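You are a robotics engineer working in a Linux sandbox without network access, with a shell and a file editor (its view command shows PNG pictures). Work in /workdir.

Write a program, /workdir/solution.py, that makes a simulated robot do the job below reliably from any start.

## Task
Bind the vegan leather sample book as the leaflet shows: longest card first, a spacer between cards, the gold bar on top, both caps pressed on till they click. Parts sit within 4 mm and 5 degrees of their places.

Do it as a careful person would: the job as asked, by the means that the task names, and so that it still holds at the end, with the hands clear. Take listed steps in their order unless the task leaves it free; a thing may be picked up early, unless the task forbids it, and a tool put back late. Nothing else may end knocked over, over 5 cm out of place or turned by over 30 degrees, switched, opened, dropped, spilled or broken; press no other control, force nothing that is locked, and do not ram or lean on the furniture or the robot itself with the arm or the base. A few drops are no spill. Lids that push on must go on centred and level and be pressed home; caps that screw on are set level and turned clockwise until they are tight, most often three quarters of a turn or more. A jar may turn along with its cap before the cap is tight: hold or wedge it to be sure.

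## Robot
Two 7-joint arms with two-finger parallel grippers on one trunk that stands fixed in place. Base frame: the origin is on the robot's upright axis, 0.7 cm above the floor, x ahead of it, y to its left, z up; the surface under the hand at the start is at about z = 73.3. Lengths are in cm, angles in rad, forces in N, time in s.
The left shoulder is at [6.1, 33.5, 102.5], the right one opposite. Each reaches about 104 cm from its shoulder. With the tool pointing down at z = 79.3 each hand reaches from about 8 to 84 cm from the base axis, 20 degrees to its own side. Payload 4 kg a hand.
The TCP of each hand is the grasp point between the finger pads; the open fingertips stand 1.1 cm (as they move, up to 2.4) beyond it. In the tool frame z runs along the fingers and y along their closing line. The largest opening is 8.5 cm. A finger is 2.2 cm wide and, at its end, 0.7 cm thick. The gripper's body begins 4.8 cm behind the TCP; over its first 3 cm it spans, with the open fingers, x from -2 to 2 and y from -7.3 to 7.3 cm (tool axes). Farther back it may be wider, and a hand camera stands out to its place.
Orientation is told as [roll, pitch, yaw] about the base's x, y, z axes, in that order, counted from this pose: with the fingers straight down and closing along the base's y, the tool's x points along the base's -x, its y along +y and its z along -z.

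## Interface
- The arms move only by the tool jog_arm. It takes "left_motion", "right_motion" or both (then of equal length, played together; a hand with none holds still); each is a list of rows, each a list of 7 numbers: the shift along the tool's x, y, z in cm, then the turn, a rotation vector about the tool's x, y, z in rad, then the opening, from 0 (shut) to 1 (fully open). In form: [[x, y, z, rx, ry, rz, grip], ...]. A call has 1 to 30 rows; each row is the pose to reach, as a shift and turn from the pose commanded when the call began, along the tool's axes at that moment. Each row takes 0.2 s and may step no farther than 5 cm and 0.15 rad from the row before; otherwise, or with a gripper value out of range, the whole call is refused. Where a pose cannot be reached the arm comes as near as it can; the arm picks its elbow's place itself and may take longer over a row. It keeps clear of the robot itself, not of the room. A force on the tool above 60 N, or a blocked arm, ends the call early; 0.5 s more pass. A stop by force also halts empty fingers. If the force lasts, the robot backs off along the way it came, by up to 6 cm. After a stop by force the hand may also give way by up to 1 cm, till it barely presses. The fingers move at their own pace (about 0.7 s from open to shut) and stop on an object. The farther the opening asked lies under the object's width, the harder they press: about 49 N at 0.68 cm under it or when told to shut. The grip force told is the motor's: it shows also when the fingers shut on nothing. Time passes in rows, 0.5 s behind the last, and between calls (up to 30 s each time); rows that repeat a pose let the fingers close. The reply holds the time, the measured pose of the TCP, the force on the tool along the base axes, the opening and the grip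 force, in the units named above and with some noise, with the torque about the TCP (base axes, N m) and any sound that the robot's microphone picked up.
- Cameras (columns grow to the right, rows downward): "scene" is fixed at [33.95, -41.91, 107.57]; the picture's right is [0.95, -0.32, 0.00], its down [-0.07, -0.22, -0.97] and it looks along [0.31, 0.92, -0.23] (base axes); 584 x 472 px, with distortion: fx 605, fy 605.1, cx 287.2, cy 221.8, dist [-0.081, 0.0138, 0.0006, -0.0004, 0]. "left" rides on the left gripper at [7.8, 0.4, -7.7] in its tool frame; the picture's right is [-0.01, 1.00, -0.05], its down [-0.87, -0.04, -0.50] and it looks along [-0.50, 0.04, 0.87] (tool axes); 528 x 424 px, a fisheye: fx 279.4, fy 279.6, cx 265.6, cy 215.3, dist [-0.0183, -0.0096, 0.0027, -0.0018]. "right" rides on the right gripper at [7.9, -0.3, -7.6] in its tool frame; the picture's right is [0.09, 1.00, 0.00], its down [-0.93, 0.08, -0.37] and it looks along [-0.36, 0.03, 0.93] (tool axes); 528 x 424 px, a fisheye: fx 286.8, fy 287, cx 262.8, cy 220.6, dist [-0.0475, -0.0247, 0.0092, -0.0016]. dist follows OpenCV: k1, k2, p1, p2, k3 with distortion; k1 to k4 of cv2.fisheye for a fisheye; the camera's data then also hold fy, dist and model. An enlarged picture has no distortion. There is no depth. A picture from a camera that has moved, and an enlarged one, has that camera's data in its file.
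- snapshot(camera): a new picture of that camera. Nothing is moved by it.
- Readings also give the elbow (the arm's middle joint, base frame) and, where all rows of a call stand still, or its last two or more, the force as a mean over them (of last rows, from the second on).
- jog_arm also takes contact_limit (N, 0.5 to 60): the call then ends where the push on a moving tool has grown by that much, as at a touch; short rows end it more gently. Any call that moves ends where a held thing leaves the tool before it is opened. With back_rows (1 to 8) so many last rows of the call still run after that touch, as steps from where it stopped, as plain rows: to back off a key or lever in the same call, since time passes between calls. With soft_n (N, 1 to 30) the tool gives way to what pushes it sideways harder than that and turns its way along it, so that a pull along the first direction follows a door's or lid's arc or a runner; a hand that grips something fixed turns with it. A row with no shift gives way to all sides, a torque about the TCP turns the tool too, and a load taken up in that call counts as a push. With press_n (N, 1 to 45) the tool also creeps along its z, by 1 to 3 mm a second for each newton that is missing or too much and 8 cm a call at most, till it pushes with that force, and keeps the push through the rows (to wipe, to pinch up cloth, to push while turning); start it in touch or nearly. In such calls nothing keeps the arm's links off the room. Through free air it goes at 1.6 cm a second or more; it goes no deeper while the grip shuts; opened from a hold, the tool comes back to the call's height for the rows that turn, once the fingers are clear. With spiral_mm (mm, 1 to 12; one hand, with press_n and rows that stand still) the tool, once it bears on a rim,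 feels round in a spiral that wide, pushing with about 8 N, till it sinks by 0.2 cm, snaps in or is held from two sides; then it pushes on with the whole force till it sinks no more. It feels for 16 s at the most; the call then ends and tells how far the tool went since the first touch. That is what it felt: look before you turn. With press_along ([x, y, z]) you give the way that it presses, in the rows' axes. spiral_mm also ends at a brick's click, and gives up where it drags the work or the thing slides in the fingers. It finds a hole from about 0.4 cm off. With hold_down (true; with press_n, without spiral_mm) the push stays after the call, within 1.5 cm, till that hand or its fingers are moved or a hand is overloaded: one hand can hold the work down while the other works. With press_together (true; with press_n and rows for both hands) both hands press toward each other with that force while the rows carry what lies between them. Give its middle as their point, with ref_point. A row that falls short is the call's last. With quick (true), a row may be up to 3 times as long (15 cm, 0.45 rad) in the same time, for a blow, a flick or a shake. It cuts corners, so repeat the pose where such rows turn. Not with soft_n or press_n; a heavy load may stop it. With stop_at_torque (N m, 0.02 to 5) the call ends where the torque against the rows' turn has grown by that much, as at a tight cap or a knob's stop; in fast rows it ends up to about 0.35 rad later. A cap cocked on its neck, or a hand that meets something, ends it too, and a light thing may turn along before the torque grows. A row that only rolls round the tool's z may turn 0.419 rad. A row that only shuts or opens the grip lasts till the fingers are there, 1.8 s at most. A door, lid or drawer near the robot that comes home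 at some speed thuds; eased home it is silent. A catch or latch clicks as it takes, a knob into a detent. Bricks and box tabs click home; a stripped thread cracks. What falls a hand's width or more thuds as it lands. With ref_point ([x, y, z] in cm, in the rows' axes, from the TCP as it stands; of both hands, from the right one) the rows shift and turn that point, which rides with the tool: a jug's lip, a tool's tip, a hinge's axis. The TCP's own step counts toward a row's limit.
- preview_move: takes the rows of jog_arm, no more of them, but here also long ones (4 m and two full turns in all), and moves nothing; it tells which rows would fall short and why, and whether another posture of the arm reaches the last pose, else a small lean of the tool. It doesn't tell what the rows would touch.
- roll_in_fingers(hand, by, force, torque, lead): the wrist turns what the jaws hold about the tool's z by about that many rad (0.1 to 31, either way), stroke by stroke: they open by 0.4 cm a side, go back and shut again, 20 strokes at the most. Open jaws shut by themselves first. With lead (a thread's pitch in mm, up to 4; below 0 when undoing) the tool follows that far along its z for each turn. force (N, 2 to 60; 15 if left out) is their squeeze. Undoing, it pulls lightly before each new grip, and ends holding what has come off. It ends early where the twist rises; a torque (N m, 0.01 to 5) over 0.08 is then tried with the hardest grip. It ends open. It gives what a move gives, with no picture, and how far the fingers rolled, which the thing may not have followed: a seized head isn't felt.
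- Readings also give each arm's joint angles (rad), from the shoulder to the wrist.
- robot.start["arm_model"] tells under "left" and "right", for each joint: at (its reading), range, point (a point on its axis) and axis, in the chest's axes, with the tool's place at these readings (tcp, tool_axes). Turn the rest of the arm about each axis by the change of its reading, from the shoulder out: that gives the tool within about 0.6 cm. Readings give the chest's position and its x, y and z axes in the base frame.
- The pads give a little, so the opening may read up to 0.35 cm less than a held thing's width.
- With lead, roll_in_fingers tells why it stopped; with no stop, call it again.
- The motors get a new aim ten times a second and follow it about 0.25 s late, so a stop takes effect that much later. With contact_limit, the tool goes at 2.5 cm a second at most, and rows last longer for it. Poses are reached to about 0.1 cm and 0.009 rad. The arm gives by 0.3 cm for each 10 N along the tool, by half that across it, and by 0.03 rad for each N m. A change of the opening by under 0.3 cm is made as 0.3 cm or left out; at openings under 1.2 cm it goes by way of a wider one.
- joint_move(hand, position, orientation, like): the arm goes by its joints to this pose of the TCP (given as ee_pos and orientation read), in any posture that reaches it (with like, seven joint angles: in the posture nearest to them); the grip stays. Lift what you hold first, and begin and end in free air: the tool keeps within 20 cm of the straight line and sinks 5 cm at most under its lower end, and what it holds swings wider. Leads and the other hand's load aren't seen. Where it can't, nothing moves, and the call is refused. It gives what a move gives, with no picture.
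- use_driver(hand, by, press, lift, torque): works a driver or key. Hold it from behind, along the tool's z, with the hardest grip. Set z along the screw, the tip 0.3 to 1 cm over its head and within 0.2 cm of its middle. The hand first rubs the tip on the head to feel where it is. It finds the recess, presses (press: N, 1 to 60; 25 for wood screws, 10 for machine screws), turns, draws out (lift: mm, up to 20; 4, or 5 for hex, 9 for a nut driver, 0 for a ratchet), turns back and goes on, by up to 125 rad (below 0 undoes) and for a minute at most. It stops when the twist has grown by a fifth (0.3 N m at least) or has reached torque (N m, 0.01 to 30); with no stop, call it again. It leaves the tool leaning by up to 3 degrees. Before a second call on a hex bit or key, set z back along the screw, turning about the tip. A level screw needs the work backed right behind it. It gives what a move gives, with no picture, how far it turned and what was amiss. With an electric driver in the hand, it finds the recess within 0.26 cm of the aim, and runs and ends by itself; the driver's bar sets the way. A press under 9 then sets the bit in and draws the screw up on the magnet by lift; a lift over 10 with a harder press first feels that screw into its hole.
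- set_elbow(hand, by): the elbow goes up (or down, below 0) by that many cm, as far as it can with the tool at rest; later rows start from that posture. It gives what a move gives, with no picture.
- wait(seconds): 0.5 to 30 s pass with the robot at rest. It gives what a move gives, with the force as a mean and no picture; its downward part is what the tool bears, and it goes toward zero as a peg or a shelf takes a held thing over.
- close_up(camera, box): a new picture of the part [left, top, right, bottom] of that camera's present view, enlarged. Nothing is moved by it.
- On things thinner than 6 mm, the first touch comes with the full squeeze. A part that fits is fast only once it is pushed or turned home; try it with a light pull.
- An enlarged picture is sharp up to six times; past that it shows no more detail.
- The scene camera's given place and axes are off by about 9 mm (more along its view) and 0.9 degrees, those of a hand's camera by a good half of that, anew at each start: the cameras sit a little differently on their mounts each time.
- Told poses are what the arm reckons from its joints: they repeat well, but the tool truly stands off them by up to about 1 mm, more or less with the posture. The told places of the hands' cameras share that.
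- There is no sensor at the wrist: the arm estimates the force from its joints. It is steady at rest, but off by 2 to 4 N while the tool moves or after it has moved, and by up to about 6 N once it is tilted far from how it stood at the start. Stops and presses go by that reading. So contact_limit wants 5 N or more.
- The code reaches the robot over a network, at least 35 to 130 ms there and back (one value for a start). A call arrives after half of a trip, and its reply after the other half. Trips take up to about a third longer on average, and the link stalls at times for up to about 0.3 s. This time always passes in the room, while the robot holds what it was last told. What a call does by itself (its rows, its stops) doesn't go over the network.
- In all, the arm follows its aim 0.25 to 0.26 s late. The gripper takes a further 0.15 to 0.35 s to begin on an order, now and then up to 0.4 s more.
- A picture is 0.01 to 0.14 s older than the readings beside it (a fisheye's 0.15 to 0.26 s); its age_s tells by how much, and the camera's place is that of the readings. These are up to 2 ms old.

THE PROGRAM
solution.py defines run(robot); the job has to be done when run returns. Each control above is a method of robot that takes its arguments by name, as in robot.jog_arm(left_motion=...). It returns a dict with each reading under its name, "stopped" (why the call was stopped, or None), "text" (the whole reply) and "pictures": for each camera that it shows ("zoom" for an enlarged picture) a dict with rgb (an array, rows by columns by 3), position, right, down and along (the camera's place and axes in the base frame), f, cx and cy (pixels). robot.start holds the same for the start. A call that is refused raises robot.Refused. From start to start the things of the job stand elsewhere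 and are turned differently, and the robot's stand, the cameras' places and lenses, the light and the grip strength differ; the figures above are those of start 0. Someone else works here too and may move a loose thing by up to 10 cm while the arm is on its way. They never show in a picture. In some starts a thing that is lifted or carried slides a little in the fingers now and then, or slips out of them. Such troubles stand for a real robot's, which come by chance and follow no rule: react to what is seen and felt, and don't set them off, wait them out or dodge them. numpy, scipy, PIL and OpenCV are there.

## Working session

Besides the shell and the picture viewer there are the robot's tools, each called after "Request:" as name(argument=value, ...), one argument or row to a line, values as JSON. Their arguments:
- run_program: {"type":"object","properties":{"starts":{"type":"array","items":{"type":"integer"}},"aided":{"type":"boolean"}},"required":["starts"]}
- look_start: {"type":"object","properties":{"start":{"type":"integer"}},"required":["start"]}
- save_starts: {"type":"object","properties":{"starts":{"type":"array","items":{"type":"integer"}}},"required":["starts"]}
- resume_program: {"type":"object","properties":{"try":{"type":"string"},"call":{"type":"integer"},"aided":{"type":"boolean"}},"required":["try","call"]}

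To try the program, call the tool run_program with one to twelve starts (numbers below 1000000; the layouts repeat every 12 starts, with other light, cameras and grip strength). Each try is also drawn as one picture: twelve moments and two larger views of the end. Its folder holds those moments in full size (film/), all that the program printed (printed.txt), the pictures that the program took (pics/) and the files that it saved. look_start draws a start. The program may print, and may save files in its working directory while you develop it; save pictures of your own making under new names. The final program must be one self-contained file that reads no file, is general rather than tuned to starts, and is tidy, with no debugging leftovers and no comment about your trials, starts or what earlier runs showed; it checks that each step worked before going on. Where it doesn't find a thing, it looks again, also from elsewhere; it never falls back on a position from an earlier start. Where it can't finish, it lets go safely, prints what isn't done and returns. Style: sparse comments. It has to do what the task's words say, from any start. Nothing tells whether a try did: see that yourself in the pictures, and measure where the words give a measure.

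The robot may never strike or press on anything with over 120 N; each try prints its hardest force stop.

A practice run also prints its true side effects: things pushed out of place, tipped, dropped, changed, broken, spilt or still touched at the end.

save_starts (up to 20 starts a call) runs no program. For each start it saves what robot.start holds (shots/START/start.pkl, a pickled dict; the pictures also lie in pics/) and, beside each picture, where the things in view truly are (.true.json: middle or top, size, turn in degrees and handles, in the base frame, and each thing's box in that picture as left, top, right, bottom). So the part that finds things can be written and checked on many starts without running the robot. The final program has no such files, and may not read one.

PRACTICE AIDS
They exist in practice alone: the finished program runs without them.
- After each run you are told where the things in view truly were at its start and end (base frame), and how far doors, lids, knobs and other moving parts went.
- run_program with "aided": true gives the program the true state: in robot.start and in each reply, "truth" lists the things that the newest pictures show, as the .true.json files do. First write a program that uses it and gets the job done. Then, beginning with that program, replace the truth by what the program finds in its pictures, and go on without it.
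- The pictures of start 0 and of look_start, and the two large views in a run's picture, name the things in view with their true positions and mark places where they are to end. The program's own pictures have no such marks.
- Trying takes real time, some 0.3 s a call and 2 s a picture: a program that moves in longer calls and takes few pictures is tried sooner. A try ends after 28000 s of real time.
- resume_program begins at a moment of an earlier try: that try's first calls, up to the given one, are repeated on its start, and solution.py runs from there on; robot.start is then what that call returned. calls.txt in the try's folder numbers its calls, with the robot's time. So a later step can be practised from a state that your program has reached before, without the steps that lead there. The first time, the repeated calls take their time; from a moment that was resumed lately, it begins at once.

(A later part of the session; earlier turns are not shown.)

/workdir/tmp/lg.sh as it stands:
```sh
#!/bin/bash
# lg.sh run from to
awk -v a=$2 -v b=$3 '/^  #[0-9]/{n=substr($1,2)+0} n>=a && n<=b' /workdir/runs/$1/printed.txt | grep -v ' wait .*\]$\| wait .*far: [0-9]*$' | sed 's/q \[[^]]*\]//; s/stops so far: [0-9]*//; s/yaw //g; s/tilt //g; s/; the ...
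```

View /workdir/tmp/a.png

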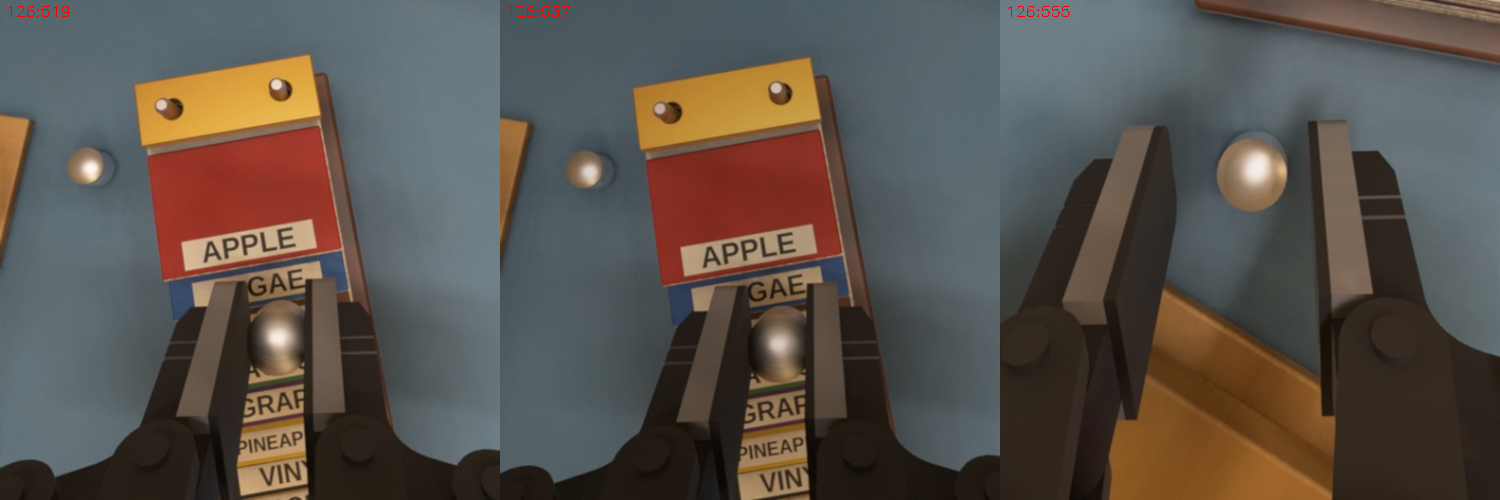

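```bash
cd /workdir && tmp/lg.sh 031_start134 592 660 170 | grep -v 'joint_move\| pic '; echo; tmp/lg.sh 031_start133 300 420 170 | grep -v 'joint_move\| pic '
```

```text
 #592 jog_arm [79.52, 38.78, 84.87] F [-0.5, 0.4, -0.6] w 2.21 0.0 
 #593 jog_arm [79.49, 38.8, 85.73] F [0.2, -1.3, -3.8] w 2.21 0.1 
===== cap 8
 #595 jog_arm [79.5, 38.8, 85.75] F [0.3, -1.8, -3.6] w 6.53 0.0 
seen <cap [66.16 40.13 74.81] -5.0 0.0 -0.0 s1.036 q0.93>
 #601 jog_arm [65.88, 39.57, 78.56] F [1.2, -1.0, -1.6] w 2.53 0.0 
close <cap [66.14 40.14 74.81] 66.3 0.0 -0.0 s1.037 q1.00>
grasp 2.628 2.554
 #604 jog_arm [65.9, 39.56, 78.15] F [0.7, 0.8, -2.1] w 2.53 0.0 
 #605 jog_arm [65.91, 39.49, 76.87] F [0.2, 0.2, -3.2] w 2.53 0.1 stopped in row 6 : the force on the tool changed by as much as was asked
TROUBLE the fingers met something
 #606 jog_arm [65.93, 39.6, 76.9] F [0.7, 0.8, -2.6] w 3.14 0.3 
 #607 jog_arm [65.9, 39.67, 85.8] F [-0.5, -0.5, -2.0] w 3.14 0.0 
draw 0
lean 0.524
 #608 jog_arm [65.91, 39.67, 85.81] F [-0.5, -0.5, -2.0] w 6.53 0.1 
guesses <cap [74.29 41. 80.14] 1.2 0.0 -0.0 s1.036 q0.64> <cap [68.5 46.73 77.29] 2.5 0.0 -0.0 s1.036 q0.61> <cap [77.65 45.2 76.21] 2.4 -0.0 -0.0 s1.036 q0.59> <cap [76.
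barrel <toppled cap [74.43 40.65 80.14] -123.0 0.0 0.0 s1.036 q1.23>
dome 0.802 6.380
foot 0.365
barrel <toppled cap [68.25 46.41 76.72] -69.0 0.0 0.0 s1.036 q0.94>
dome 0.971 4.327
foot 0.385
barrel <toppled cap [68.72 43.49 77.29] -24.0 0.0 0.0 s1.036 q1.51>
dome 1.210 4.529
foot 0.312
guesses <cap [66.23 40.2 74.74] -2.0 0.0 -0.0 s1.036 q1.03> <cap [74.2 40.77 80.14] 0.1 -0.0 -0.0 s1.036 q0.67> <cap [70.58 42.05 78.43] -0.7 -0.0 0.0 s1.036 q0.60> <uptu
barrel <toppled cap [66.39 39.82 74.74] -51.0 0.0 0.0 s1.036 q0.76>
dome 0.499 21.033
STRAY <cap [66.14 40.12 74.74] -13.8 0.0 -0.0 s1.036 q0.93>
seen <cap [66.18 40.13 74.81] -2.6 0.0 -0.0 s1.036 q0.94>
 #655 jog_arm [65.9, 39.54, 78.64] F [1.9, -2.7, -2.8] w 2.53 0.1 
close <cap [66.15 40.14 74.81] 66.2 0.0 -0.0 s1.038 q1.00>
grasp 2.619 2.554
 #658 jog_arm [65.9, 39.55, 78.18] F [0.6, -2.0, -2.3] w 2.53 0.0 
 #659 jog_arm [65.94, 39.53, 76.39] F [-1.6, 0.0, -1.2] w 2.53 0.1 
 #660 jog_arm [65.93, 39.53, 76.39] F [-1.9, -0.1, -1.3] w 1.54 85.9 

seen <spacer [50.96 39.23 76.53] 55.3 0.0 -0.2 s0.932 q0.98> <spacer [52.56 43.62 76.58] 69.9 -0.0 -0.1 s0.932 q0.98>
 #303 jog_arm [52.32, 43.22, 80.5] F [-1.0, -1.7, 0.0] w 6.37 0.0 
close <spacer [52.57 43.58 76.6 ] 69.7 -0.1 -0.2 s0.932 q0.97>
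grasp 5.600 6.221
 #306 jog_arm [52.42, 43.16, 80.13] F [-1.3, -2.1, -0.3] w 6.37 0.1 
 #307 jog_arm [52.44, 43.19, 78.31] F [-0.6, -2.2, -0.4] w 6.37 0.0 
 #308 jog_arm [52.44, 43.19, 78.34] F [-0.7, -2.1, -0.2] w 5.18 17.4 
 #309 jog_arm [52.4, 43.15, 85.28] F [-0.8, -2.9, -2.4] w 5.18 0.3 
TROUBLE it slipped out of the fingers
draw 0
lean 0.524
fallen <spacer [58.93 35.09 77.28] 168.1 12.9 -2.4 s0.932 q0.55>
fallen <spacer [60.05 44.83 86.7 ] -44.9 -43.5 12.8 s0.932 q0.80> <spacer [63.66 43.28 82.33] -19.3 -27.9 16.3 s0.932 q0.72> <spacer [56.15 46.25 90.84] 36.4 30.6 14.2 s0
fallen <spacer [59.22 39.15 78.13] -3.6 1.3 11.8 s0.932 q0.30> <spacer [58.63 42.9 84.94] 0.6 22.8 -7.4 s0.932 q0.30>
fallen <spacer [61.7 65.05 69.34] 1.5 -4.1 -49.7 s0.932 q0.72>
fallen
fallen
fallen
fallen <spacer [73. 40.79 67.85] 87.7 -20.6 19.5 s0.932 q0.76> <spacer [73.47 42.89 62.72] 94.0 -6.9 12.6 s0.932 q0.71> <spacer [58.36 36.23 74.08] 156.3 -0.8 28.7 s0.932
fallen <spacer [87.4 27.39 82.91] 101.5 22.7 -37.9 s0.932 q0.80> <spacer [81.43 23.15 91.31] 94.0 32.1 -8.9 s0.932 q0.79> <spacer [85.47 25.9 86.01] 98.9 26.8 29.7 s0.932
fallen
fallen
fallen
fallen <spacer [50.03 37.4 67.11] 64.0 -22.7 -14.5 s0.932 q0.75> <spacer [50.85 38.75 71.34] 43.0 29.7 -19.4 s0.932 q0.72>
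fallen <spacer [87.77 41.89 65.33] 100.2 -13.5 -20.9 s0.932 q0.79> <spacer [79.11 45.52 81.14] 91.3 21.1 15.3 s0.932 q0.76> <spacer [75.67 47.06 88.3 ] 86.6 32.5 -21.8 s0
fallen <spacer [79.23 87.53 67.87] 78.8 -23.7 -41.7 s0.932 q0.55> <spacer [76.74 87.49 68.95] 84.5 -3.2 -46.1 s0.932 q0.46> <spacer [74.82 87.25 71.12] 84.8 -3.3 25.8 s0.
fallen
fallen <spacer [80.17 45.23 78.74] 95.2 4.4 4.8 s0.932 q0.39> <spacer [78.55 46.61 83.52] 87.8 27.3 -18.4 s0.932 q0.30>
fallen <spacer [63.09 65.1 83.63] 155.2 -4.9 15.2 s0.932 q0.51> <spacer [59.99 60.02 95.11] 153.7 -25.8 17.5 s0.932 q0.36> <spacer [57.33 59.27 88.82] -179.4 33.1 20.7 s0
fallen
fallen
fallen
fallen <spacer [71.3 31.98 84.81] 122.4 34.8 20.8 s0.932 q0.73> <spacer [71.76 35.67 78.78] 70.9 -34.6 11.5 s0.932 q0.71> <spacer [53.46 36.6 79.94] 53.1 -7.1 13.8 s0.932
fallen <spacer [75.25 25.09 97.46] 124.0 34.1 14.7 s0.932 q0.87> <spacer [78.42 31.76 87.21] 104.1 12.3 -26.6 s0.932 q0.79> <spacer [80.13 35.19 81.27] 80.5 -26.1 19.3 s0
fallen <spacer [80.76 37.69 79.26] 96.9 -0.0 -4.1 s0.932 q0.42> <spacer [79.65 35.78 83.57] 110.9 25.9 22.0 s0.932 q0.33>
fallen <spacer [73.15 45.38 68.16] 13.5 24.2 -56.5 s0.932 q0.69> <spacer [71.94 42. 74.03] 11.2 14.5 23.0 s0.932 q0.67> <spacer [76.78 42.06 74.24] -1.0 -1.6 20.6 s0.932 
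TROUBLE it was not found
 #390 jog_arm [64.65, 40.5, 85.13] F [0.2, -1.8, -0.4] w 6.12 0.0 
draw 0
lean 0.524
fallen <spacer [65.2 40.53 74.74] 1.2 -0.2 3.6 s0.932 q1.00>
fallen <spacer [65.08 40.45 74.93] 1.4 2.1 3.7 s0.932 q1.00> <spacer [88.22 43.07 68.08] 108.4 -34.4 -40.7 s0.932 q0.77> <spacer [90.65 42.47 65.56] 112.6 -42.5 41.1 s0.9
fallen <spacer [65.11 40.41 74.99] 0.9 -0.3 -1.5 s0.932 q0.79>
STRAY <spacer [65.11 40.41 74.99] 0.9 -0.3 0.0 s0.932 q0.79>
rescue 4.500 2.865 [ 0. 0. -90.] [-0. 0. 1.972]
 #407 jog_arm [65.12, 40.38, 85.2] F [0.2, -0.5, -0.4] w 2.92 0.1 
 #408 jog_arm [65.1, 40.41, 78.46] F [0.1, 0.5, 1.5] w 2.92 0.0 
 #409 jog_arm [65.1, 40.36, 77.05] F [0.8, -1.0, 2.7] w 2.92 0.2 
 #410 jog_arm [65.07, 40.45, 77.1] F [-0.8, -0.3, 4.1] w 1.84 18.4 
 #411 jog_arm [65.07, 40.45, 85.1] F [0.1, -0.2, -0.8] w 1.84 18.0 
 #413 jog_arm [55.74, 25.39, 78.74] F [-1.4, -0.2, 0.6] w 1.84 18.1 stopped in row 14 : the force on the tool changed by as much as was asked
 #414 jog_arm [55.74, 25.39, 78.74] F [-1.1, -0.3, 0.0] w 2.48 0.1 
 #415 jog_arm [55.7, 25.41, 85.24] F [-0.9, -0.8, -2.2] w 2.48 0.1 
 #416 jog_arm [55.71, 25.4, 85.24] F [-0.7, -0.7, -2.1] w 6.48 0.1 
seen <spacer [55.75 25.41 76.63] 166.3 -0.1 -0.1 s0.932 q0.93> <card6 [57.19 15.61 76.44] -13.5 0.1 -0.0 s0.932 q0.79>
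```

```bash
cd /workdir && cat src/b_vision.py src/c_find.py
```

```text
# ---------------------------------------------------------------- pictures

class View:
    """An enlarged picture of the hand camera. mount is the camera's error: turn, then shift."""

    def __init__(self, picture, tool_p, tool_R, opening, mount):
        self.image = cv2.GaussianBlur(picture["rgb"].astype(np.float32), (0, 0), 0.7)
        self.told_p = np.array(picture["position"], float)
        self.told_R = np.column_stack([picture[k] for k in ("right", "down", "along")])
        self.f = picture["f"]
        self.c = np.array([picture["cx"], picture["cy"]])
        self.tool_p, self.tool_R, self.opening = tool_p, tool_R, opening
        self.set_mount(mount)

    def set_mount(self, mount):
        self.R = self.told_R @ turn(mount[:3])
        self.p = self.told_p + self.told_R @ mount[3:]
        self.clear = np.zeros(self.image.shape[:2], np.uint8)
        self.clear[2:-2, 2:-2] = 1
        w, z = self.opening / 2, finger_reach(self.opening)
        pad = [(0.95, w, z), (0.95, w + 0.7, z), (1.1, w, z - 0.4), (1.1, w + 0.7, z - 0.4),
               (0.8, w + 1.3, z - 1.0), (1.1, w, z - 4.0), (1.1, w + 1.5, z - 4.0)]
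        links = [(2, w + 0.1, z - 3.9), (2, w + 3.2, z - 4.5), (2, 0.5, -7.5), (2, 7, -7.5)]
        body = [(1.6, 0, -7.0), (1.6, 3.5, -7.0), (3.8, 0, -8.5), (3.8, 3.5, -8.5)]
        for solid in (pad, links, body):
            for side in (-1, 1):
                corners = np.array([(sx * x, side * y, z) for x, y, z in solid for sx in (-1, 1)])
                uv = np.clip(self.project(self.tool_p + corners @ self.tool_R.T), -2e4, 2e4)
                cv2.fillConvexPoly(self.clear, cv2.convexHull(uv.astype(np.int32)), 0)

    def project(self, points):
        q = (points - self.p) @ self.R
        return self.c + self.f * q[..., :2] / np.maximum(q[..., 2:], 0.3)

    def rays(self, uv):
        return np.append((uv - self.c) / self.f, np.ones_like(uv[..., :1]), axis=-1) @ self.R.T

    def slid_to(self, point, z):
        """The point at height z that is seen in the same place."""
        return self.p + (point - self.p) * (z - self.p[2]) / (point[2] - self.p[2])

    def middle(self, z):
        return self.slid_to(self.p + self.rays(np.array(self.image.shape[1::-1]) / 2), z)

    def pixels(self, uv):
        """Colours on a 2-D array of picture points, and which of them are in clear view."""
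        uv = uv.astype(np.float32)
        return (cv2.remap(self.image, uv, None, cv2.INTER_LINEAR, borderMode=cv2.BORDER_REPLICATE),
                cv2.remap(self.clear, uv, None, cv2.INTER_NEAREST) > 0)

    def patch(self, part, xs, ys, z=0.0):
        grid = np.stack(np.meshgrid(xs, ys, [z], indexing="ij"), -1)[:, :, 0]
        return self.pixels(self.project(part.at(grid)))

    def colour(self, part, xs, ys, z=0.0):
        colours, clear = self.patch(part, xs, ys, z)
        return np.median(colours[clear] if clear.any() else colours.reshape(-1, 3), axis=0)


class Plan:
    """A view redrawn from above on a level square, with the directions of its edges."""

    def __init__(self, view, middle, half, res):
        self.res, self.size = res, int(2 * half * res) + 1
        self.corner = np.array(middle, float) - [half, half, 0]
        steps = np.arange(self.size) / res
        grid = self.corner + np.stack(np.meshgrid(steps, steps, [0.0], indexing="ij"), -1)[:, :, 0]
        shrink = view.f / norm(view.p - middle) / res
        image = cv2.GaussianBlur(view.image, (0, 0), 0.45 * shrink) if shrink > 1.2 else view.image
        uv = view.project(grid).astype(np.float32)
        self.image = cv2.remap(image, uv, None, cv2.INTER_LINEAR, borderMode=cv2.BORDER_REPLICATE)
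        self.clear = cv2.remap(view.clear, uv, None, cv2.INTER_NEAREST) > 0
        soft = np.log(cv2.GaussianBlur(self.image, (0, 0), 0.6) + 40)
        slope = (cv2.Scharr(soft, -1, 0, 1) + 1j * cv2.Scharr(soft, -1, 1, 0)) / 32
        edges = (slope ** 2).sum(2) / ((abs(slope) ** 2).sum(2) + 0.03 ** 2) * self.clear
        self.edges = edges.astype(np.complex64)

    def match(self, outline, scales, yaws):
        """For each place: the best agreement with the outline, and its scale and yaw."""
        margin = int(np.hypot(*outline[:, :2].T).max() * max(scales) * self.res) + 2
        n = fft.next_fast_len(self.size + margin)
        spectrum = fft.fft2(self.edges, (n, n))
        best = np.full((3, self.size, self.size), -1.0, np.float32)
        for scale in scales:
            for yaw in yaws:
                spots = (outline[:, 0] + 1j * outline[:, 1]) * np.exp(1j * yaw) * scale * self.res
                normals = (outline[:, 3] + 1j * outline[:, 4]) * np.exp(1j * yaw)
                kernel = np.zeros((n, n), np.complex64)
                cells = np.rint(spots.real).astype(int) % n, np.rint(spots.imag).astype(int) % n
                np.add.at(kernel, cells, normals ** 2 / len(outline))
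                score = fft.ifft2(spectrum * fft.fft2(kernel).conj()).real[:self.size, :self.size]
                better = score > best[0]
                best[0][better], best[1][better], best[2][better] = score[better], scale, yaw
        return best

    def find(self, kind, outline, scales, yaws, least, apart=1.0, most=30):
        score, scale, yaw = self.match(outline, scales, yaws)
        found = []
        while len(found) < most and score.max() > least:
            i, j = np.unravel_index(score.argmax(), score.shape)
            p = self.corner + np.array([i, j, 0]) / self.res
            found.append(Part(kind, p, yawed(yaw[i, j]), float(scale[i, j]), float(score[i, j])))
            cv2.circle(score, (int(j), int(i)), int(apart * self.res), -1, -1)
        return found


# ---------------------------------------------------------------- shapes

@dataclass(eq=False)
class Part:
    kind: str
    p: np.ndarray
    R: np.ndarray
    scale: float
    quality: float = 0.0
    rank: int = -1

    def at(self, local):
        return self.p + self.scale * np.asarray(local, float) @ self.R.T

    @property
    def yaw(self):
        return float(np.arctan2(-self.R[0, 1], self.R[1, 1]))

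    def reversed(self):
        return replace(self, R=self.R @ yawed(np.pi))


# An outline has one row for each edge point: x, y, z, its normal's x and y, and the wall's height.
def line(a, b, normal, z=0.0, wall=0.0, step=0.2):
    count = max(2, int(norm(np.subtract(b, a)) / step))
    points = np.linspace(a, b, count + 2)[1:-1]
    return np.hstack([points, np.tile([z, *normal, wall], (count, 1))])


def rectangle(x0, x1, half, **style):
    return np.vstack([line((x0, -half), (x0, half), (-1, 0), **style),
                      line((x1, -half), (x1, half), (1, 0), **style),
                      line((x0, -half), (x1, -half), (0, -1), **style),
                      line((x0, half), (x1, half), (0, 1), **style)])


def circle(y, radius, sign=1, wall=0.0, count=24):
    a = np.arange(count) * 2 * np.pi / count
    c, s = np.cos(a), np.sin(a)
    return np.column_stack([radius * c, y + radius * s, 0 * a, sign * c, sign * s, 0 * a + wall])


def strip_outline(wall):
    holes = [circle(y, HOLE, -1, wall) for y in (-PITCH / 2, PITCH / 2)]
    return np.vstack([rectangle(-STRIP / 2, STRIP / 2, WIDTH / 2, wall=wall), *holes])


def edge_hits(view, part, outline, reach):
    """Seeks the edge across each outline point, up to reach cm away."""
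    top = part.at(outline[:, :3])
    normal = outline[:, 3:5] @ part.R.T[:2]
    uv = view.project(top)
    along = view.project(top + 0.05 * np.cross(part.R[:, 2], normal)) - uv
    along /= np.linalg.norm(along, axis=1, keepdims=True) + 1e-9
    across = along[:, ::-1] * [1, -1]
    gain = ((view.project(top + 0.05 * normal) - uv) * across).sum(1) / 0.05
    across *= np.sign(gain)[:, None]

    # Where a wall shows, the edge found may be its top or its foot.
    local = outline[:, :3].copy()
    local[:, 2] -= outline[:, 5] / 2 * (((view.p - top) * normal).sum(1) > 0)
    middle = view.project(part.at(local))
    doubt = abs(((middle - uv) * across).sum(1))

    px = float(np.median(abs(gain)))
    width = max(reach * px, 1.5) + doubt
    span = min(np.ceil(width.max()) + 2, 60)
    t = np.arange(-span, span + 0.1, 0.5)
    comb = middle[:, None] + t[None, :, None] * across[:, None]
    samples = [view.pixels(comb + k * along[:, None]) for k in (-1, 0, 1)]
    profile = sum(colours for colours, _ in samples) / 3
    slope = np.linalg.norm(profile[:, 2:] - profile[:, :-2], axis=2)
    t = t[1:-1]
    peak = np.zeros(slope.shape, bool)
    peak[:, 1:-1] = (slope[:, 1:-1] >= slope[:, 2:]) & (slope[:, 1:-1] > slope[:, :-2])
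    near = abs(t) / width[:, None]
    merit = peak * (near <= 1) * np.sqrt(slope) * (1 - 0.5 * near ** 2)
    rows, k = np.arange(len(top)), np.clip(merit.argmax(1), 1, len(t) - 2)
    a, b, c = slope[rows, k - 1], slope[rows, k], slope[rows, k + 1]
    offset = t[k] + 0.25 * np.clip((c - a) / (2 * b - a - c + 1e-6), -1, 1)
    seen = (samples[1][1][:, 1:-1] | (abs(t) > 2)).all(1)
    strength = np.clip((b - 2.5) / 5, 0, 1) * (merit[rows, k] > 0) * seen
    return dict(local=local, across=across, hit=middle + offset[:, None] * across, seen=seen,
                strength=strength, sigma=np.hypot(0.35 + 0.004 * px, 0.7 * doubt))


def fit(views, part, outline, rise=0.0, tilt=0.0, grow=0.0, spin=1.0, reaches=(0.3, 0.15, 0.08, 0.05)):
    """Moves the part till its outline lies on the edges; rise, tilt, grow and spin are its leeway."""
    leeway = np.array([5, 5, rise, tilt, tilt, spin, grow, 0.15]) + 1e-6
    x = np.zeros(8)

    def moved(x):
        return replace(part, p=part.p + x[:3], R=turn(x[3:6]) @ part.R, scale=part.scale + x[6])

    def misses(x):
        trial = moved(x)
        return np.concatenate([
            (((view.project(trial.at(h["local"])) - h["hit"]) * h["across"]).sum(1) + x[7])
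            / h["sigma"] for view, h in zip(views, hits)])

    for reach in reaches:
        hits = [edge_hits(view, moved(x), outline, reach) for view in views]
        strength = np.concatenate([h["strength"] for h in hits])
        for slack in (1 + 20 * reach, 1 + 8 * reach, 1 + 3 * reach):
            r = misses(x)
            J = np.column_stack([(misses(x + 1e-4 * e) - r) / 1e-4 for e in np.eye(8)])
            w = 0.1 * strength / (1 + (r / slack) ** 2)
            x -= np.linalg.solve(J.T * w @ J + np.diag(leeway ** -2), J.T @ (w * r) + x / leeway ** 2)
    seen = sum(h["seen"].sum() for h in hits)
    agreed = ((abs(misses(x)) < 2.2) & (strength > 0.2)).sum()
    return replace(moved(x), quality=agreed / max(seen, 0.6 * len(outline)))


# ---------------------------------------------------------------- finding things

HALF_TURN = np.radians(np.arange(0, 180, 5))
HOLES = np.array([[0, -PITCH / 2, 0], [0, PITCH / 2, 0]])
BOARD = rectangle(-BASE_LENGTH / 2, BASE_LENGTH / 2, BASE_WIDTH / 2, wall=BASE_HEIGHT, step=0.3)
RIM = circle(0, CAP_RADIUS, count=48)
FINE = (0.08, 0.05, 0.04, 0.03)


def best_apart(parts, distance):
    kept = []
    for part in sorted(parts, key=lambda p: -p.quality):
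        if all(norm((part.p - other.p)[:2]) > distance for other in kept):
            kept.append(part)
    return kept


def outline_of(part):
    if part.kind == "cap":
        return RIM
    wall = THICK[part.kind]
    if part.kind != "card":
        return strip_outline(wall)
    half, end = WIDTH / 2, STRIP / 2 - LENGTHS[part.rank]
    rows = [circle(y, HOLE, -1, wall) for y in HOLES[:, 1]]
    rows += [line((STRIP / 2, -half), (STRIP / 2, half), (1, 0), wall=wall),
             line((LEATHER_START, -half), (LEATHER_START, half), (1, 0), LEATHER, LEATHER, 0.4),
             line((end + LABEL[1], -LABEL[2]), (end + LABEL[1], LABEL[2]), (1, 0), LEATHER)]
    for side in (-1, 1):
        y = side * half
        rows += [line((LEATHER_START, y), (STRIP / 2, y), (0, side), wall=wall),
                 line((end, y - side * 0.06), (LEATHER_START, y - side * 0.06), (0, side),
                      LEATHER, LEATHER, 0.8)]
    return np.vstack(rows)


def face_colour(view, strip):
    """The colour between the holes, or None if that is hidden or patterned."""
    colours, clear = view.patch(strip, np.linspace(-0.7, 0.7, 9), np.linspace(-1.1, 1.1, 12))
    if clear.mean() < 0.5:
        return None
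    x, y = np.nonzero(clear)
    shading, colours = np.column_stack([x ** 0, x, y, x * y, x * x, y * y]), colours[clear]
    pattern = colours - shading @ np.linalg.lstsq(shading, colours, rcond=None)[0]
    colour = np.median(colours, axis=0)
    return colour if np.percentile(abs(pattern).max(1), 90) < 0.15 * (colour.max() + 40) else None


def as_card(view, strip):
    """The card whose tab this strip is: two straight sides run from it to a printed label."""
    xs = np.arange(LEATHER_START - 0.3, -LENGTHS[0] - 0.5, -0.05)
    ys = np.arange(-3.2, 3.21, 0.05)
    inner = abs(ys) < 1.75
    cards = []
    for card in (strip, strip.reversed()):
        colours, clear = view.patch(card, xs, ys, LEATHER)
        colours = np.log(cv2.GaussianBlur(colours, (0, 0), 0.8) + 20)
        columns = np.maximum(clear[:, inner].sum(1), 15)
        rise = (np.roll(colours, -2, 0) - np.roll(colours, 2, 0)).max(2)
        rise = (np.clip(rise, 0, 0.2) * clear)[:, inner].sum(1) / columns
        across = abs(np.roll(colours, -2, 1) - np.roll(colours, 2, 1)).max(2)
        print_ = (np.clip(across, 0, 0.3) * clear)[:, inner].sum(1) / columns
        sides = np.mean([(across[:, band].max(1) > 0.08) | ~clear[:, band].all(1)
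                         for band in (abs(ys - y) < 0.27 for y in (-WIDTH / 2, WIDTH / 2))], axis=0)
        for k in range(30, len(xs) - 18):
            grain = np.median(print_[:k])
            if rise[k] >= max(0.09, *rise[k - 5:k + 6]) and print_[k + 5:k + 14].mean() > 1.5 * grain + 0.02:
                misses = abs(LENGTHS - (STRIP / 2 + LABEL[1] - xs[k]))
                if misses.min() < 0.5 and sides[:k].mean() > 0.7 and clear[k - 5:k + 14, inner].mean() > 0.8:
                    card = replace(card, kind="card", rank=int(misses.argmin()))
                    cards.append(fit([view], card, outline_of(card), grow=0.1, tilt=0.02))
                break
    return max((c for c in cards if c.quality > 0.82), key=lambda c: c.quality, default=None)


def find_strips(view, middle, half, scales, least=0.6):
    outline = strip_outline(0.3)
    found = []
    for strip in Plan(view, middle, half, 8).find("strip", outline, scales, HALF_TURN, least):
        if face_colour(view, strip) is not None:
            found.append(fit([view], strip, outline, grow=0.1, tilt=0.02))
    found.sort(key=lambda s: -s.quality)
    return [s for s in found if s.quality > 0.65 and face_colour(view, s) is not None]


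def aslant(view, part, normal, scale):
    """The part with this normal and scale whose holes are seen in the same places."""
    rays = part.at(HOLES) - view.p
    rays /= -(rays @ normal)[:, None]
    holes = view.p + rays * PITCH * scale / norm(rays[1] - rays[0])
    y = (holes[1] - holes[0]) / (PITCH * scale)
    return replace(part, p=holes.mean(0), R=np.column_stack([np.cross(y, normal), y, normal]), scale=scale)


def find_fallen(views, like, middle, half, may_be):
    """Parts like this one that lie at any height and slant; may_be sifts the first guesses."""
    outline = outline_of(like)
    head = outline[outline[:, 0] > -4]
    yaws = np.radians(np.arange(0, 360 if like.kind == "card" else 180, 6))
    found = []
    for view in views:
        guesses = Plan(view, middle, half, 7).find(like.kind, head, like.scale * 1.065 ** np.arange(-5, 5), yaws, 0.4)
        for guess in [guess for guess in guesses if may_be(view, guess)][:3]:
            tries = [fit([view], aslant(view, guess, guess.R @ turn([x, y, 0]) @ UP, like.scale), head, 2, 0.15)
                     for x, y in product((0, -0.45, 0.45), repeat=2)]
            for part in sorted(tries, key=lambda part: -part.quality)[:4]:
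                part = fit(views, replace(part, rank=like.rank), head, 2, 0.3, reaches=(0.5, 0.3, 0.15))
                found.append(fit(views, part, outline, 2, 0.3))
    log("fallen", *best_apart(found, 1.4))
    return best_apart([part for part in found if part.quality > 0.7], 1.4)


def hue(colour):
    """Red and blue against green, in logarithms: a colour apart from its brightness."""
    c = np.log(np.asarray(colour, float) + 8)
    return c[..., [0, 2]] - c[..., [1]]


def commonest_hue(colours):
    hues = hue(colours)
    counts, us, vs = np.histogram2d(*hues.T, bins=np.arange(-1.2, 1.21, 0.04))
    i, j = np.unravel_index(cv2.GaussianBlur(counts, (0, 0), 1).argmax(), counts.shape)
    return np.array([us[i], vs[j]]) + 0.02


def colours_along(view, part, outline, outward):
    points = outline[:, :3] + outward * outline[:, [3, 4, 5]] * [1, 1, 0]
    colours, clear = view.pixels(view.project(part.at(points))[None])
    return colours[clear]


def share_of(colours, wanted_hue, within=0.2):
    return np.mean(np.linalg.norm(hue(colours) - wanted_hue, axis=1) < within) if len(colours) else 0.0


def find_boards(view, middle, half, scale, white, table_hue):
    """Dark wooden boards of the base's size that lie on the table."""
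    boards = []
    yaws = np.radians(np.arange(0, 180, 2))
    for board in Plan(view, middle, half, 3).find("base", BOARD, [scale], yaws, 0.3, 3, 8):
        board = fit([view], board, BOARD, reaches=(0.6, 0.4, 0.25, 0.2))
        inside = colours_along(view, board, BOARD, -0.4)
        if len(inside) < 0.6 * len(BOARD):
            continue
        red, blue = (hue(inside) - hue(white)).T
        wood = np.mean((red - blue > -0.08) & (red > 0) & (inside.mean(1) < 0.68 * white.mean()))
        table = share_of(colours_along(view, board, BOARD, 1.1), table_hue)
        if wood > 0.4 and table > 0.5 and board.quality > 0.4:
            boards.append(replace(board, quality=board.quality * wood * table * len(inside) / len(BOARD)))
    return boards


def find_caps(view, middle, half, scale, white, least=0.7):
    """Caps at this height: a round rim about a shining dome, or about the dark bore of an upturned one."""
    caps = []
    res = float(np.clip(0.6 * view.f / norm(view.p - middle), 8, 14))
    scales = scale * np.array([0.95, 1, 1.06])
    for rough in Plan(view, middle, half, res).find("cap", RIM, scales, [0], least, 1.0, 40):
        cap = fit([view], rough, RIM, grow=0.05, reaches=(0.15, 0.08, 0.05))
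        rings = [colours_along(view, cap, RIM, r - CAP_RADIUS).mean(1) for r in (0.05, 0.15, 0.27, 0.31, 0.42, 0.6)]
        if min(map(len, rings)) < len(RIM) / 2:
            continue
        dim, bright = np.percentile(np.concatenate(rings), [5, 97])
        shades = [np.median(ring) for ring in rings]
        domed = rings[1].mean() > 0.48 * bright and min(shades[2:4]) > 0.85 * max(shades[4:])
        if bright > 0.5 * white.mean() and dim > (0.24 if domed else 0.2) * bright:
            caps.append(replace(cap, kind="cap" if domed else "upturned cap", scale=scale, quality=rough.quality))
    return caps


def as_toppled(view, cap):
    """The cap on its side with its dome toward x, or None: its barrel is even lengthwise but for a groove."""
    xs, around = [CAP_GROOVE, -0.7, 0.7, -0.5, -0.35, -0.2, -0.05, 0.35, 0.5], np.linspace(-0.8, 0.8, 16)
    barrel = np.array([[(x, CAP_RADIUS * np.sin(a), CAP_RADIUS * np.cos(a)) for a in around] for x in xs])
    best = cap = replace(cap, kind="toppled cap", quality=-1)
    for R, shift in product(map(yawed, np.radians(np.arange(0, 360, 3))), np.arange(-0.39, 0.4, 0.03)):
        way = replace(cap, p=cap.p + shift * R[:, 0], R=R)
        shades = np.log(view.pixels(view.project(way.at(barrel)))[0] + 10)
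        shades -= shades[3:].mean(0)
        groove, ends, uneven = -np.median(shades[0]), abs(shades[1:3]).mean((1, 2)), abs(shades[3:]).mean()
        way.quality = min(groove, *ends) / (uneven + 0.01)
        best = max(best, way, key=lambda part: part.quality)
    log("barrel", best)
    return best if best.quality > 3.5 else None


def as_upturned(view, cap):
    """The cap with its bore up, or None; it may lean on its dome."""
    foot = np.vstack([RIM, circle(0, CAP_BORE, -1, count=48)])
    ways = [cap] + [replace(cap, R=turn(0.5 * yawed(a)[:, 0])) for a in HALF_TURN[::9]]
    quality = max(fit([view], way, foot, tilt=0.3, grow=0.1, reaches=(0.15, *FINE)).quality for way in ways)
    log("foot", quality)
    return replace(cap, kind="upturned cap") if quality > 0.75 else None


def as_standing(view, cap):
    """The cap with its dome up, or None: the dome's shading is strong but smooth."""
    steps = np.linspace(-0.72, 0.72, 37)
    shades = np.log(view.patch(cap, steps, steps)[0].mean(2) + 10)
    inside = np.hypot(steps, steps[:, None]) < 0.55
    rough = np.percentile(abs(shades - cv2.GaussianBlur(shades, (0, 0), 1.5))[inside], 90)
    contrast = np.ptp(np.percentile(shades[inside], [3, 98]))
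    log("dome", float(contrast), float(contrast / rough))
    return replace(cap, kind="cap") if contrast > max(14.5 * rough, 0.22) else None


def free_tips(capped):
    return np.vstack([circle(y, POST_TIP) for y in HOLES[capped:, 1]])


def find_tips(view, about, within, capped=0):
    yaws = about.yaw + np.radians([0] if capped else np.arange(-6, 6.1, 1))
    plan = Plan(view, about.p, PITCH / 2 + POST_TIP + within, 40)
    found = plan.find("posts", free_tips(capped), [about.scale], yaws, 0.7 if capped else 0.55, 0.2, 1)
    log("tips", *found)
    return fit([view], found[0], free_tips(capped), spin=1 - capped, reaches=FINE) if found else None


def calibrate(views, sightings, mount, scale):
    """The camera's error and the kit's scale, from strips seen in several views."""
    tracks = []
    for n, (view, strips) in enumerate(zip(views, sightings)):
        spots = [view.project(s.at(HOLES)) for s in strips]
        view.set_mount(mount)
        level = np.median([t["pose"][2] for t in tracks] or [s.p[2] for s in strips])
        holes = [np.array([view.slid_to(view.p + r, level) for r in view.rays(uv)]) for uv in spots]
        poses = [np.append(h.mean(0), np.arctan2(*(h[0] - h[1])[:2] * [1, -1])) for h in holes]
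        pairs = [(k, t, (t["pose"] - pose)[:2]) for k, pose in enumerate(poses) for t in tracks
                 if norm((t["pose"] - pose)[:2]) < 3 and abs(np.sin(t["pose"][3] - pose[3])) < 0.08]
        agreeing = max(([q for q in pairs if norm(q[2] - shift) < 1.2] for _, _, shift in pairs),
                       key=len, default=[])
        for k, track, _ in agreeing:
            same_way = np.cos(track["pose"][3] - poses[k][3]) > 0
            track["seen"].append((n, spots[k] if same_way else spots[k][::-1]))
        tracks += [dict(pose=pose, seen=[(n, spots[k])]) for k, pose in enumerate(poses)
                   if all(k != q[0] for q in agreeing)]
        shared = [t for t in tracks if len(t["seen"]) > 1]
        if not shared:
            continue
        owner, seen = zip(*[(k, s) for k, t in enumerate(shared) for s in t["seen"]])
        told_R = np.array([views[k].told_R for k, _ in seen])
        told_p = np.array([views[k].told_p for k, _ in seen])
        bearings = np.array([(uv - views[k].c) / views[k].f for k, uv in seen])

        def misses(x):
            pose = x[7:].reshape(-1, 4)[list(owner)]
            arm = x[6] * PITCH / 2 * np.column_stack([-np.sin(pose[:, 3]), np.cos(pose[:, 3]), 0 * pose[:, 3]])
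            points = np.stack([pose[:, :3] - arm, pose[:, :3] + arm], 1)
            q = (points - (told_p + told_R @ x[3:6])[:, None]) @ (told_R @ turn(x[:3]))
            miss = (q[..., :2] / q[..., 2:] - bearings).ravel() / 0.002
            return np.concatenate([miss, x[:3] / 0.015, x[3:6] / 0.8])

        start = np.concatenate([mount, [scale], *[t["pose"] for t in shared]])
        result = least_squares(misses, start, loss="soft_l1", x_scale="jac", max_nfev=60)
        mount, scale = result.x[:6], result.x[6]
        for track, pose in zip(shared, result.x[7:].reshape(-1, 4)):
            track["pose"] = pose
    return mount, scale, [t["pose"][:3] for t in tracks if len(t["seen"]) > 2]
```

```bash
cd /workdir && cat src/f_grasp.py; cat release.py; cat tmp/ed.py
```

```text
# ---------------------------------------------------------------- grasps

@dataclass(eq=False)
class Grasp:
    part: Part
    p: np.ndarray
    R: np.ndarray
    opening: float
    merit: float
    width: float

    def with_part_at(self, part):
        shift = part.R @ self.part.R.T
        return part.p + shift @ (self.p - self.part.p), shift @ self.R


def length_of(part):
    return LENGTHS[part.rank] if part.kind == "card" else STRIP


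def width_of(part):
    return part.scale * (2 * CAP_RADIUS if part.kind == "cap" else WIDTH)


def lattice(x0, x1, half):
    xs, ys = (np.linspace(a, b, int((b - a) / 0.35) + 2) for a, b in ((x0, x1), (-half, half)))
    return np.array([(x, y, 0) for x in xs for y in ys])


def footprint(part):
    """Points all over the part's upper face."""
    if part.kind == "cap":
        return part.at(RIM[:, :3])
    points = lattice(STRIP / 2 - length_of(part), STRIP / 2, WIDTH / 2)
    points[:, 2] = LEATHER * (points[:, 0] < LEATHER_START)
    return part.at(points)


def rest_under(part):
    inset = 0.8 if part.kind == "card" else 0.4
    return part.at(lattice(STRIP / 2 - length_of(part) + inset, STRIP / 2 - inset, 1.5) - THICK[part.kind] * UP)


def heel(opening):
    """The pads' lowest corner in the tool's frame."""
    return np.array([-1.1, 0, finger_reach(opening)])


def clearance(p, R, opening, points):
    """How near the fingers, their links and the gripper's body come to these points."""
    q = (points - p) @ R
    q[:, 1] = abs(q[:, 1])
    w, z = opening / 2, finger_reach(opening)
    boxes = np.array([[(-1.1, w, z - 4), (1.1, w + 1.3, z)], [(-2, 0, -8), (2, w + 3.3, z - 3.9)],
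                      [(-4, 0, -30), (10, 6, -7.5)]])
    return min(np.linalg.norm(q - np.clip(q, low, high), axis=1).min() for low, high in boxes)


def grasp_at(bench, part, x):
    """The pads across the part at x, each opened into the middle of the gap beside it."""
    width = width_of(part)
    corner = part.p + part.R @ [x - 0.35, 0, -THICK[part.kind] * part.scale - 0.35]
    corner[2] = max(corner[2], bench.table_z + (0.15 if part.kind == "cap" else -0.1))
    others = [footprint(other) for other in bench.parts if norm((other.p - part.p)[:2]) > 1.2]
    near = (np.vstack([np.zeros((1, 3)), *others]) - part.p) @ part.R
    ys = near[(abs(near[:, 0] - x - 0.2) < 1.4) & (near[:, 2] > -0.9), 1]
    gaps = np.array([np.min(side * ys[side * ys > 0], initial=9) for side in (1, -1)]) - width / 2
    room = np.clip((gaps - FINGER) / 2, 0.15, 0.5)
    room = np.minimum(room, room.min() + 0.2)
    R = part.R @ leaning(0, LEAN if part.kind == "cap" else bench.lean)
    p = corner + part.R[:, 1] * (room[0] - room[1]) / 2 - R @ heel(width)
    opening = width + room.sum()
    merit = min(gaps.min(), 2) + 3 * min(clearance(p, R, opening, bench.obstacles()), 1.2)
    return Grasp(part, p, R, opening, merit, width)


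def grasps_of(bench, part):
    """Ways to take the part, each with what speaks against it."""
    if part.kind == "card":
        end = (STRIP / 2 - length_of(part)) * part.scale
        balance = min(end / 2 + 0.8, -2.2)
        return [(grasp_at(bench, part, x), 0.3 * abs(x - balance))
                for x in balance + np.arange(-4, 2.1, 1) if end + 1 < x < -2]
    if part.kind == "cap":
        bearing = bench.hand.arm.bearing(part.p)
        return [(grasp_at(bench, replace(part, R=yawed(bearing + a)), 0), 0.2 * abs(a))
                for a in np.radians(np.arange(-90, 91, 15))]
    return [(grasp_at(bench, way, 0), 0.1 * abs(wrap(way.yaw - bench.posts.yaw)))
            for way in (part, part.reversed())]


def best_grasp(bench, parts):
    options = [option for part in parts for option in grasps_of(bench, part)]
    for grasp, _ in sorted(options, key=lambda option: option[1] - option[0].merit):
        if bench.can_get_down_to(grasp.p, grasp.R):
            return grasp
    return None


def holds_on(part):
    """Where a fallen part can be held: the middle between the pads, their heading and the width there."""
    if part.kind == "card":
        middle = (STRIP - length_of(part)) / 2
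        return [([middle + x, 0], 0, WIDTH, abs(x)) for x in np.arange(-5, 5.1, 1.25) if abs(x) < 0.5 - middle]
    return [([0, 0], 0, WIDTH, 2)] + [([0, y], np.pi / 2, STRIP, abs(y)) for y in (-2.2, -1.1, 0, 1.1, 2.2)]


def repeats(p, R, tried):
    return sum(norm(p - old.p) < 1 and abs(R[:, 1] @ old.R[:, 1]) > 0.9 for old in tried)


def rescue_grasp(bench, part, tried):
    """A grasp of a fallen part, unlike those tried, with the tool's pose that lays it on a rest."""
    around, options = bench.around(footprint(part).mean(0)), []
    for (xy, heading, width, off_centre), flip, lean, room in product(
            holds_on(part), (0, np.pi), (-0.25, 0, 0.25, LEAN), (0.5, 1.0)):
        width *= part.scale
        R = part.R @ leaning(heading + flip, lean)
        tips = part.at([*xy, 0.95 * abs(np.sin(lean)) - THICK[part.kind] - 0.2])
        p = tips - R[:, 2] * finger_reach(width)
        deep, shallow = (min(clearance(p + lift * UP, R, opening, around) for opening in (width - 0.2, width + room))
                         for lift in (0, 0.4))
        merit = (3 * (shallow > 0) + 0.6 * (deep > 0.05) + min(shallow, 0.4) + 0.5 * room
                 - 4 * abs(R[2, 1]) - 0.15 * off_centre - 2 * abs(lean) - 2 * repeats(p, R, tried))
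        if R[2, 2] < -0.6 and R[2, 0] > -0.45:
            options.append(Grasp(part, p, R, width + room, merit, width))
    homes = bench.homes_for(part)[:2]
    if part.kind != "card":
        homes += [home.reversed() for home in homes]
    for grasp, home in product(sorted(options, key=lambda grasp: -grasp.merit), homes):
        if bench.can_get_down_to(grasp.p, grasp.R) and bench.can_get_down_to(*grasp.with_part_at(home)):
            return grasp, grasp.with_part_at(home)
    raise Trouble("it fell out of reach")


def righting_grasp(bench, cap, tried):
    """A grasp of a fallen cap, with the tool's pose that sets it down in the open.

    Where there is room, the hand takes it leaning far over and swings the other way. That quarter turn
    stands a toppled cap up, and lays an upturned one on its side.
    """
    def hold(way, heading, lean, offset, room):
        R = way.R @ leaning(heading, lean)
        depth = (width / 2 - 0.1 - abs(np.sin(lean)) * (0.95 - abs(offset))) / np.cos(lean)
        p = way.p - R @ [offset, 0, finger_reach(width) - depth]
        free = clearance(p, R, width + room, around)
        merit = 3 * (free > 0.05) + min(free, 0.5) + 0.5 * room + 0.5 * abs(np.cos(heading)) + (lean == 1)
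        return Grasp(way, p, R, width + room, merit - 2 * repeats(p, R, tried), width)

    def is_open(p, R):
        return clearance(p, R, width + 1, bench.around(p)) > 0.4 and bench.can_get_down_to(p, R)

    width, around = 2 * CAP_RADIUS * cap.scale, bench.around(cap.p)
    if cap.kind == "toppled cap":
        ways = [(cap, heading) for heading in np.radians([0, 90, 180, 270])]
    else:
        ways = [(replace(cap, R=yawed(a)), np.pi) for a in np.radians(np.arange(0, 360, 15))]
    steep = [hold(way, heading, 1, -0.5, 0.9) for way, heading in ways if heading == np.pi]
    others = [hold(*way, lean, offset, room) for way in ways for room in (0.4, 0.9)
              for lean, offset in ((0, 0), (0, -0.5), (0, 0.5), (LEAN, -0.5), (-0.4, 0.5))]
    for grasp in sorted(others + steep * (cap.kind != "cap"), key=lambda grasp: -grasp.merit):
        if not bench.can_get_down_to(grasp.p, grasp.R):
            continue
        for spot, a in product(bench.open_spots(), (0, -0.8, 0.8, -1.6, 1.6)):
            carried = replace(cap, p=spot + width / 2 * UP, R=yawed(bench.hand.arm.bearing(spot) + np.pi + a))
            swung = replace(cap, p=carried.p + 0.3 * UP, R=carried.R @ turn([0, -1.45, 0]))
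            poses = [steep[0].with_part_at(swung)]
            if grasp in others:
                poses += [steep[0].with_part_at(carried), grasp.with_part_at(carried)]
            if all(is_open(*pose) for pose in poses):
                return grasp, poses[-1]
    raise Trouble("it rolled out of reach")


def fingertips_on(bench, spot):
    """The tool's pose that has the pads' heels on this spot and the rest of the hand clear."""
    around, bearing = bench.around(spot), bench.hand.arm.bearing(spot)
    axes = [leaning(bearing + a, lean) for lean in (LEAN, 0.25, 0.8) for a in (0, -0.8, 0.8, -1.6, 1.6)]
    poses = [(spot - R @ heel(0), R) for R in axes]
    for p, R in sorted(poses, key=lambda pose: -min(clearance(pose[0] + 0.4 * UP, pose[1], 0, around), 0.3)):
        if bench.can_get_down_to(p, R):
            return p, R
    raise Trouble("it is out of reach")
import glob,re,ast,builtins
out=[]
for f in sorted(glob.glob('src/[a-y]_*.py')):
    for l in open(f):
        s=l.strip()
        if re.match(r'(for \w+ in [\w.]+: )?(log|side)\(',s) or s.endswith('# DEV'): continue
        out.append(l)
src=''.join(out); open('solution.py','w').write(src)
tree=ast.parse(src)
defined={n.name for n in ast.walk(tree) if isinstance(n,(ast.FunctionDef,ast.ClassDef))}
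stores={n.id for n in ast.walk(tree) if isinstance(n,ast.Name) and isinstance(n.ctx,ast.Store)}|{a.arg for a in ast.walk(tree) if isinstance(a,ast.arg)}|{(a.asname or a.name) for n in ast.walk(tree) if isinstance(n,(ast.Import,ast.ImportFrom)) for a in n.names}|{h.name for h in ast.walk(tree) if isinstance(h,ast.ExceptHandler)}
loads={n.id for n in ast.walk(tree) if isinstance(n,ast.Name) and isinstance(n.ctx,ast.Load)}
attrs={n.attr for n in ast.walk(tree) if isinstance(n,ast.Attribute) and isinstance(n.ctx,ast.Load)}
sattrs={n.attr for n in ast.walk(tree) if isinstance(n,ast.Attribute) and isinstance(n.ctx,ast.Store)}
print('undefined',loads-defined-stores-set(dir(builtins)))
print('unused',(defined|stores)-loads-attrs-{None,'_','__init__','run'}, sattrs-attrs)
print('lines',len(out),'longest',max(map(len,out)),'prints',src.count('print('))
def sub(f,a,b,n=1):
    s=open('/workdir/src/'+f).read(); assert s.count(a)>=1,(f,a); open('/workdir/src/'+f,'w').write(s.replace(a,b) if n==0 else s.replace(a,b,n))
def between(f,a,b,new):
    s=open('/workdir/src/'+f).read(); i=s.index(a); j=len(s) if b is None else s.index(b,i+1); open('/workdir/src/'+f,'w').write(s[:i]+new+s[j:])
```

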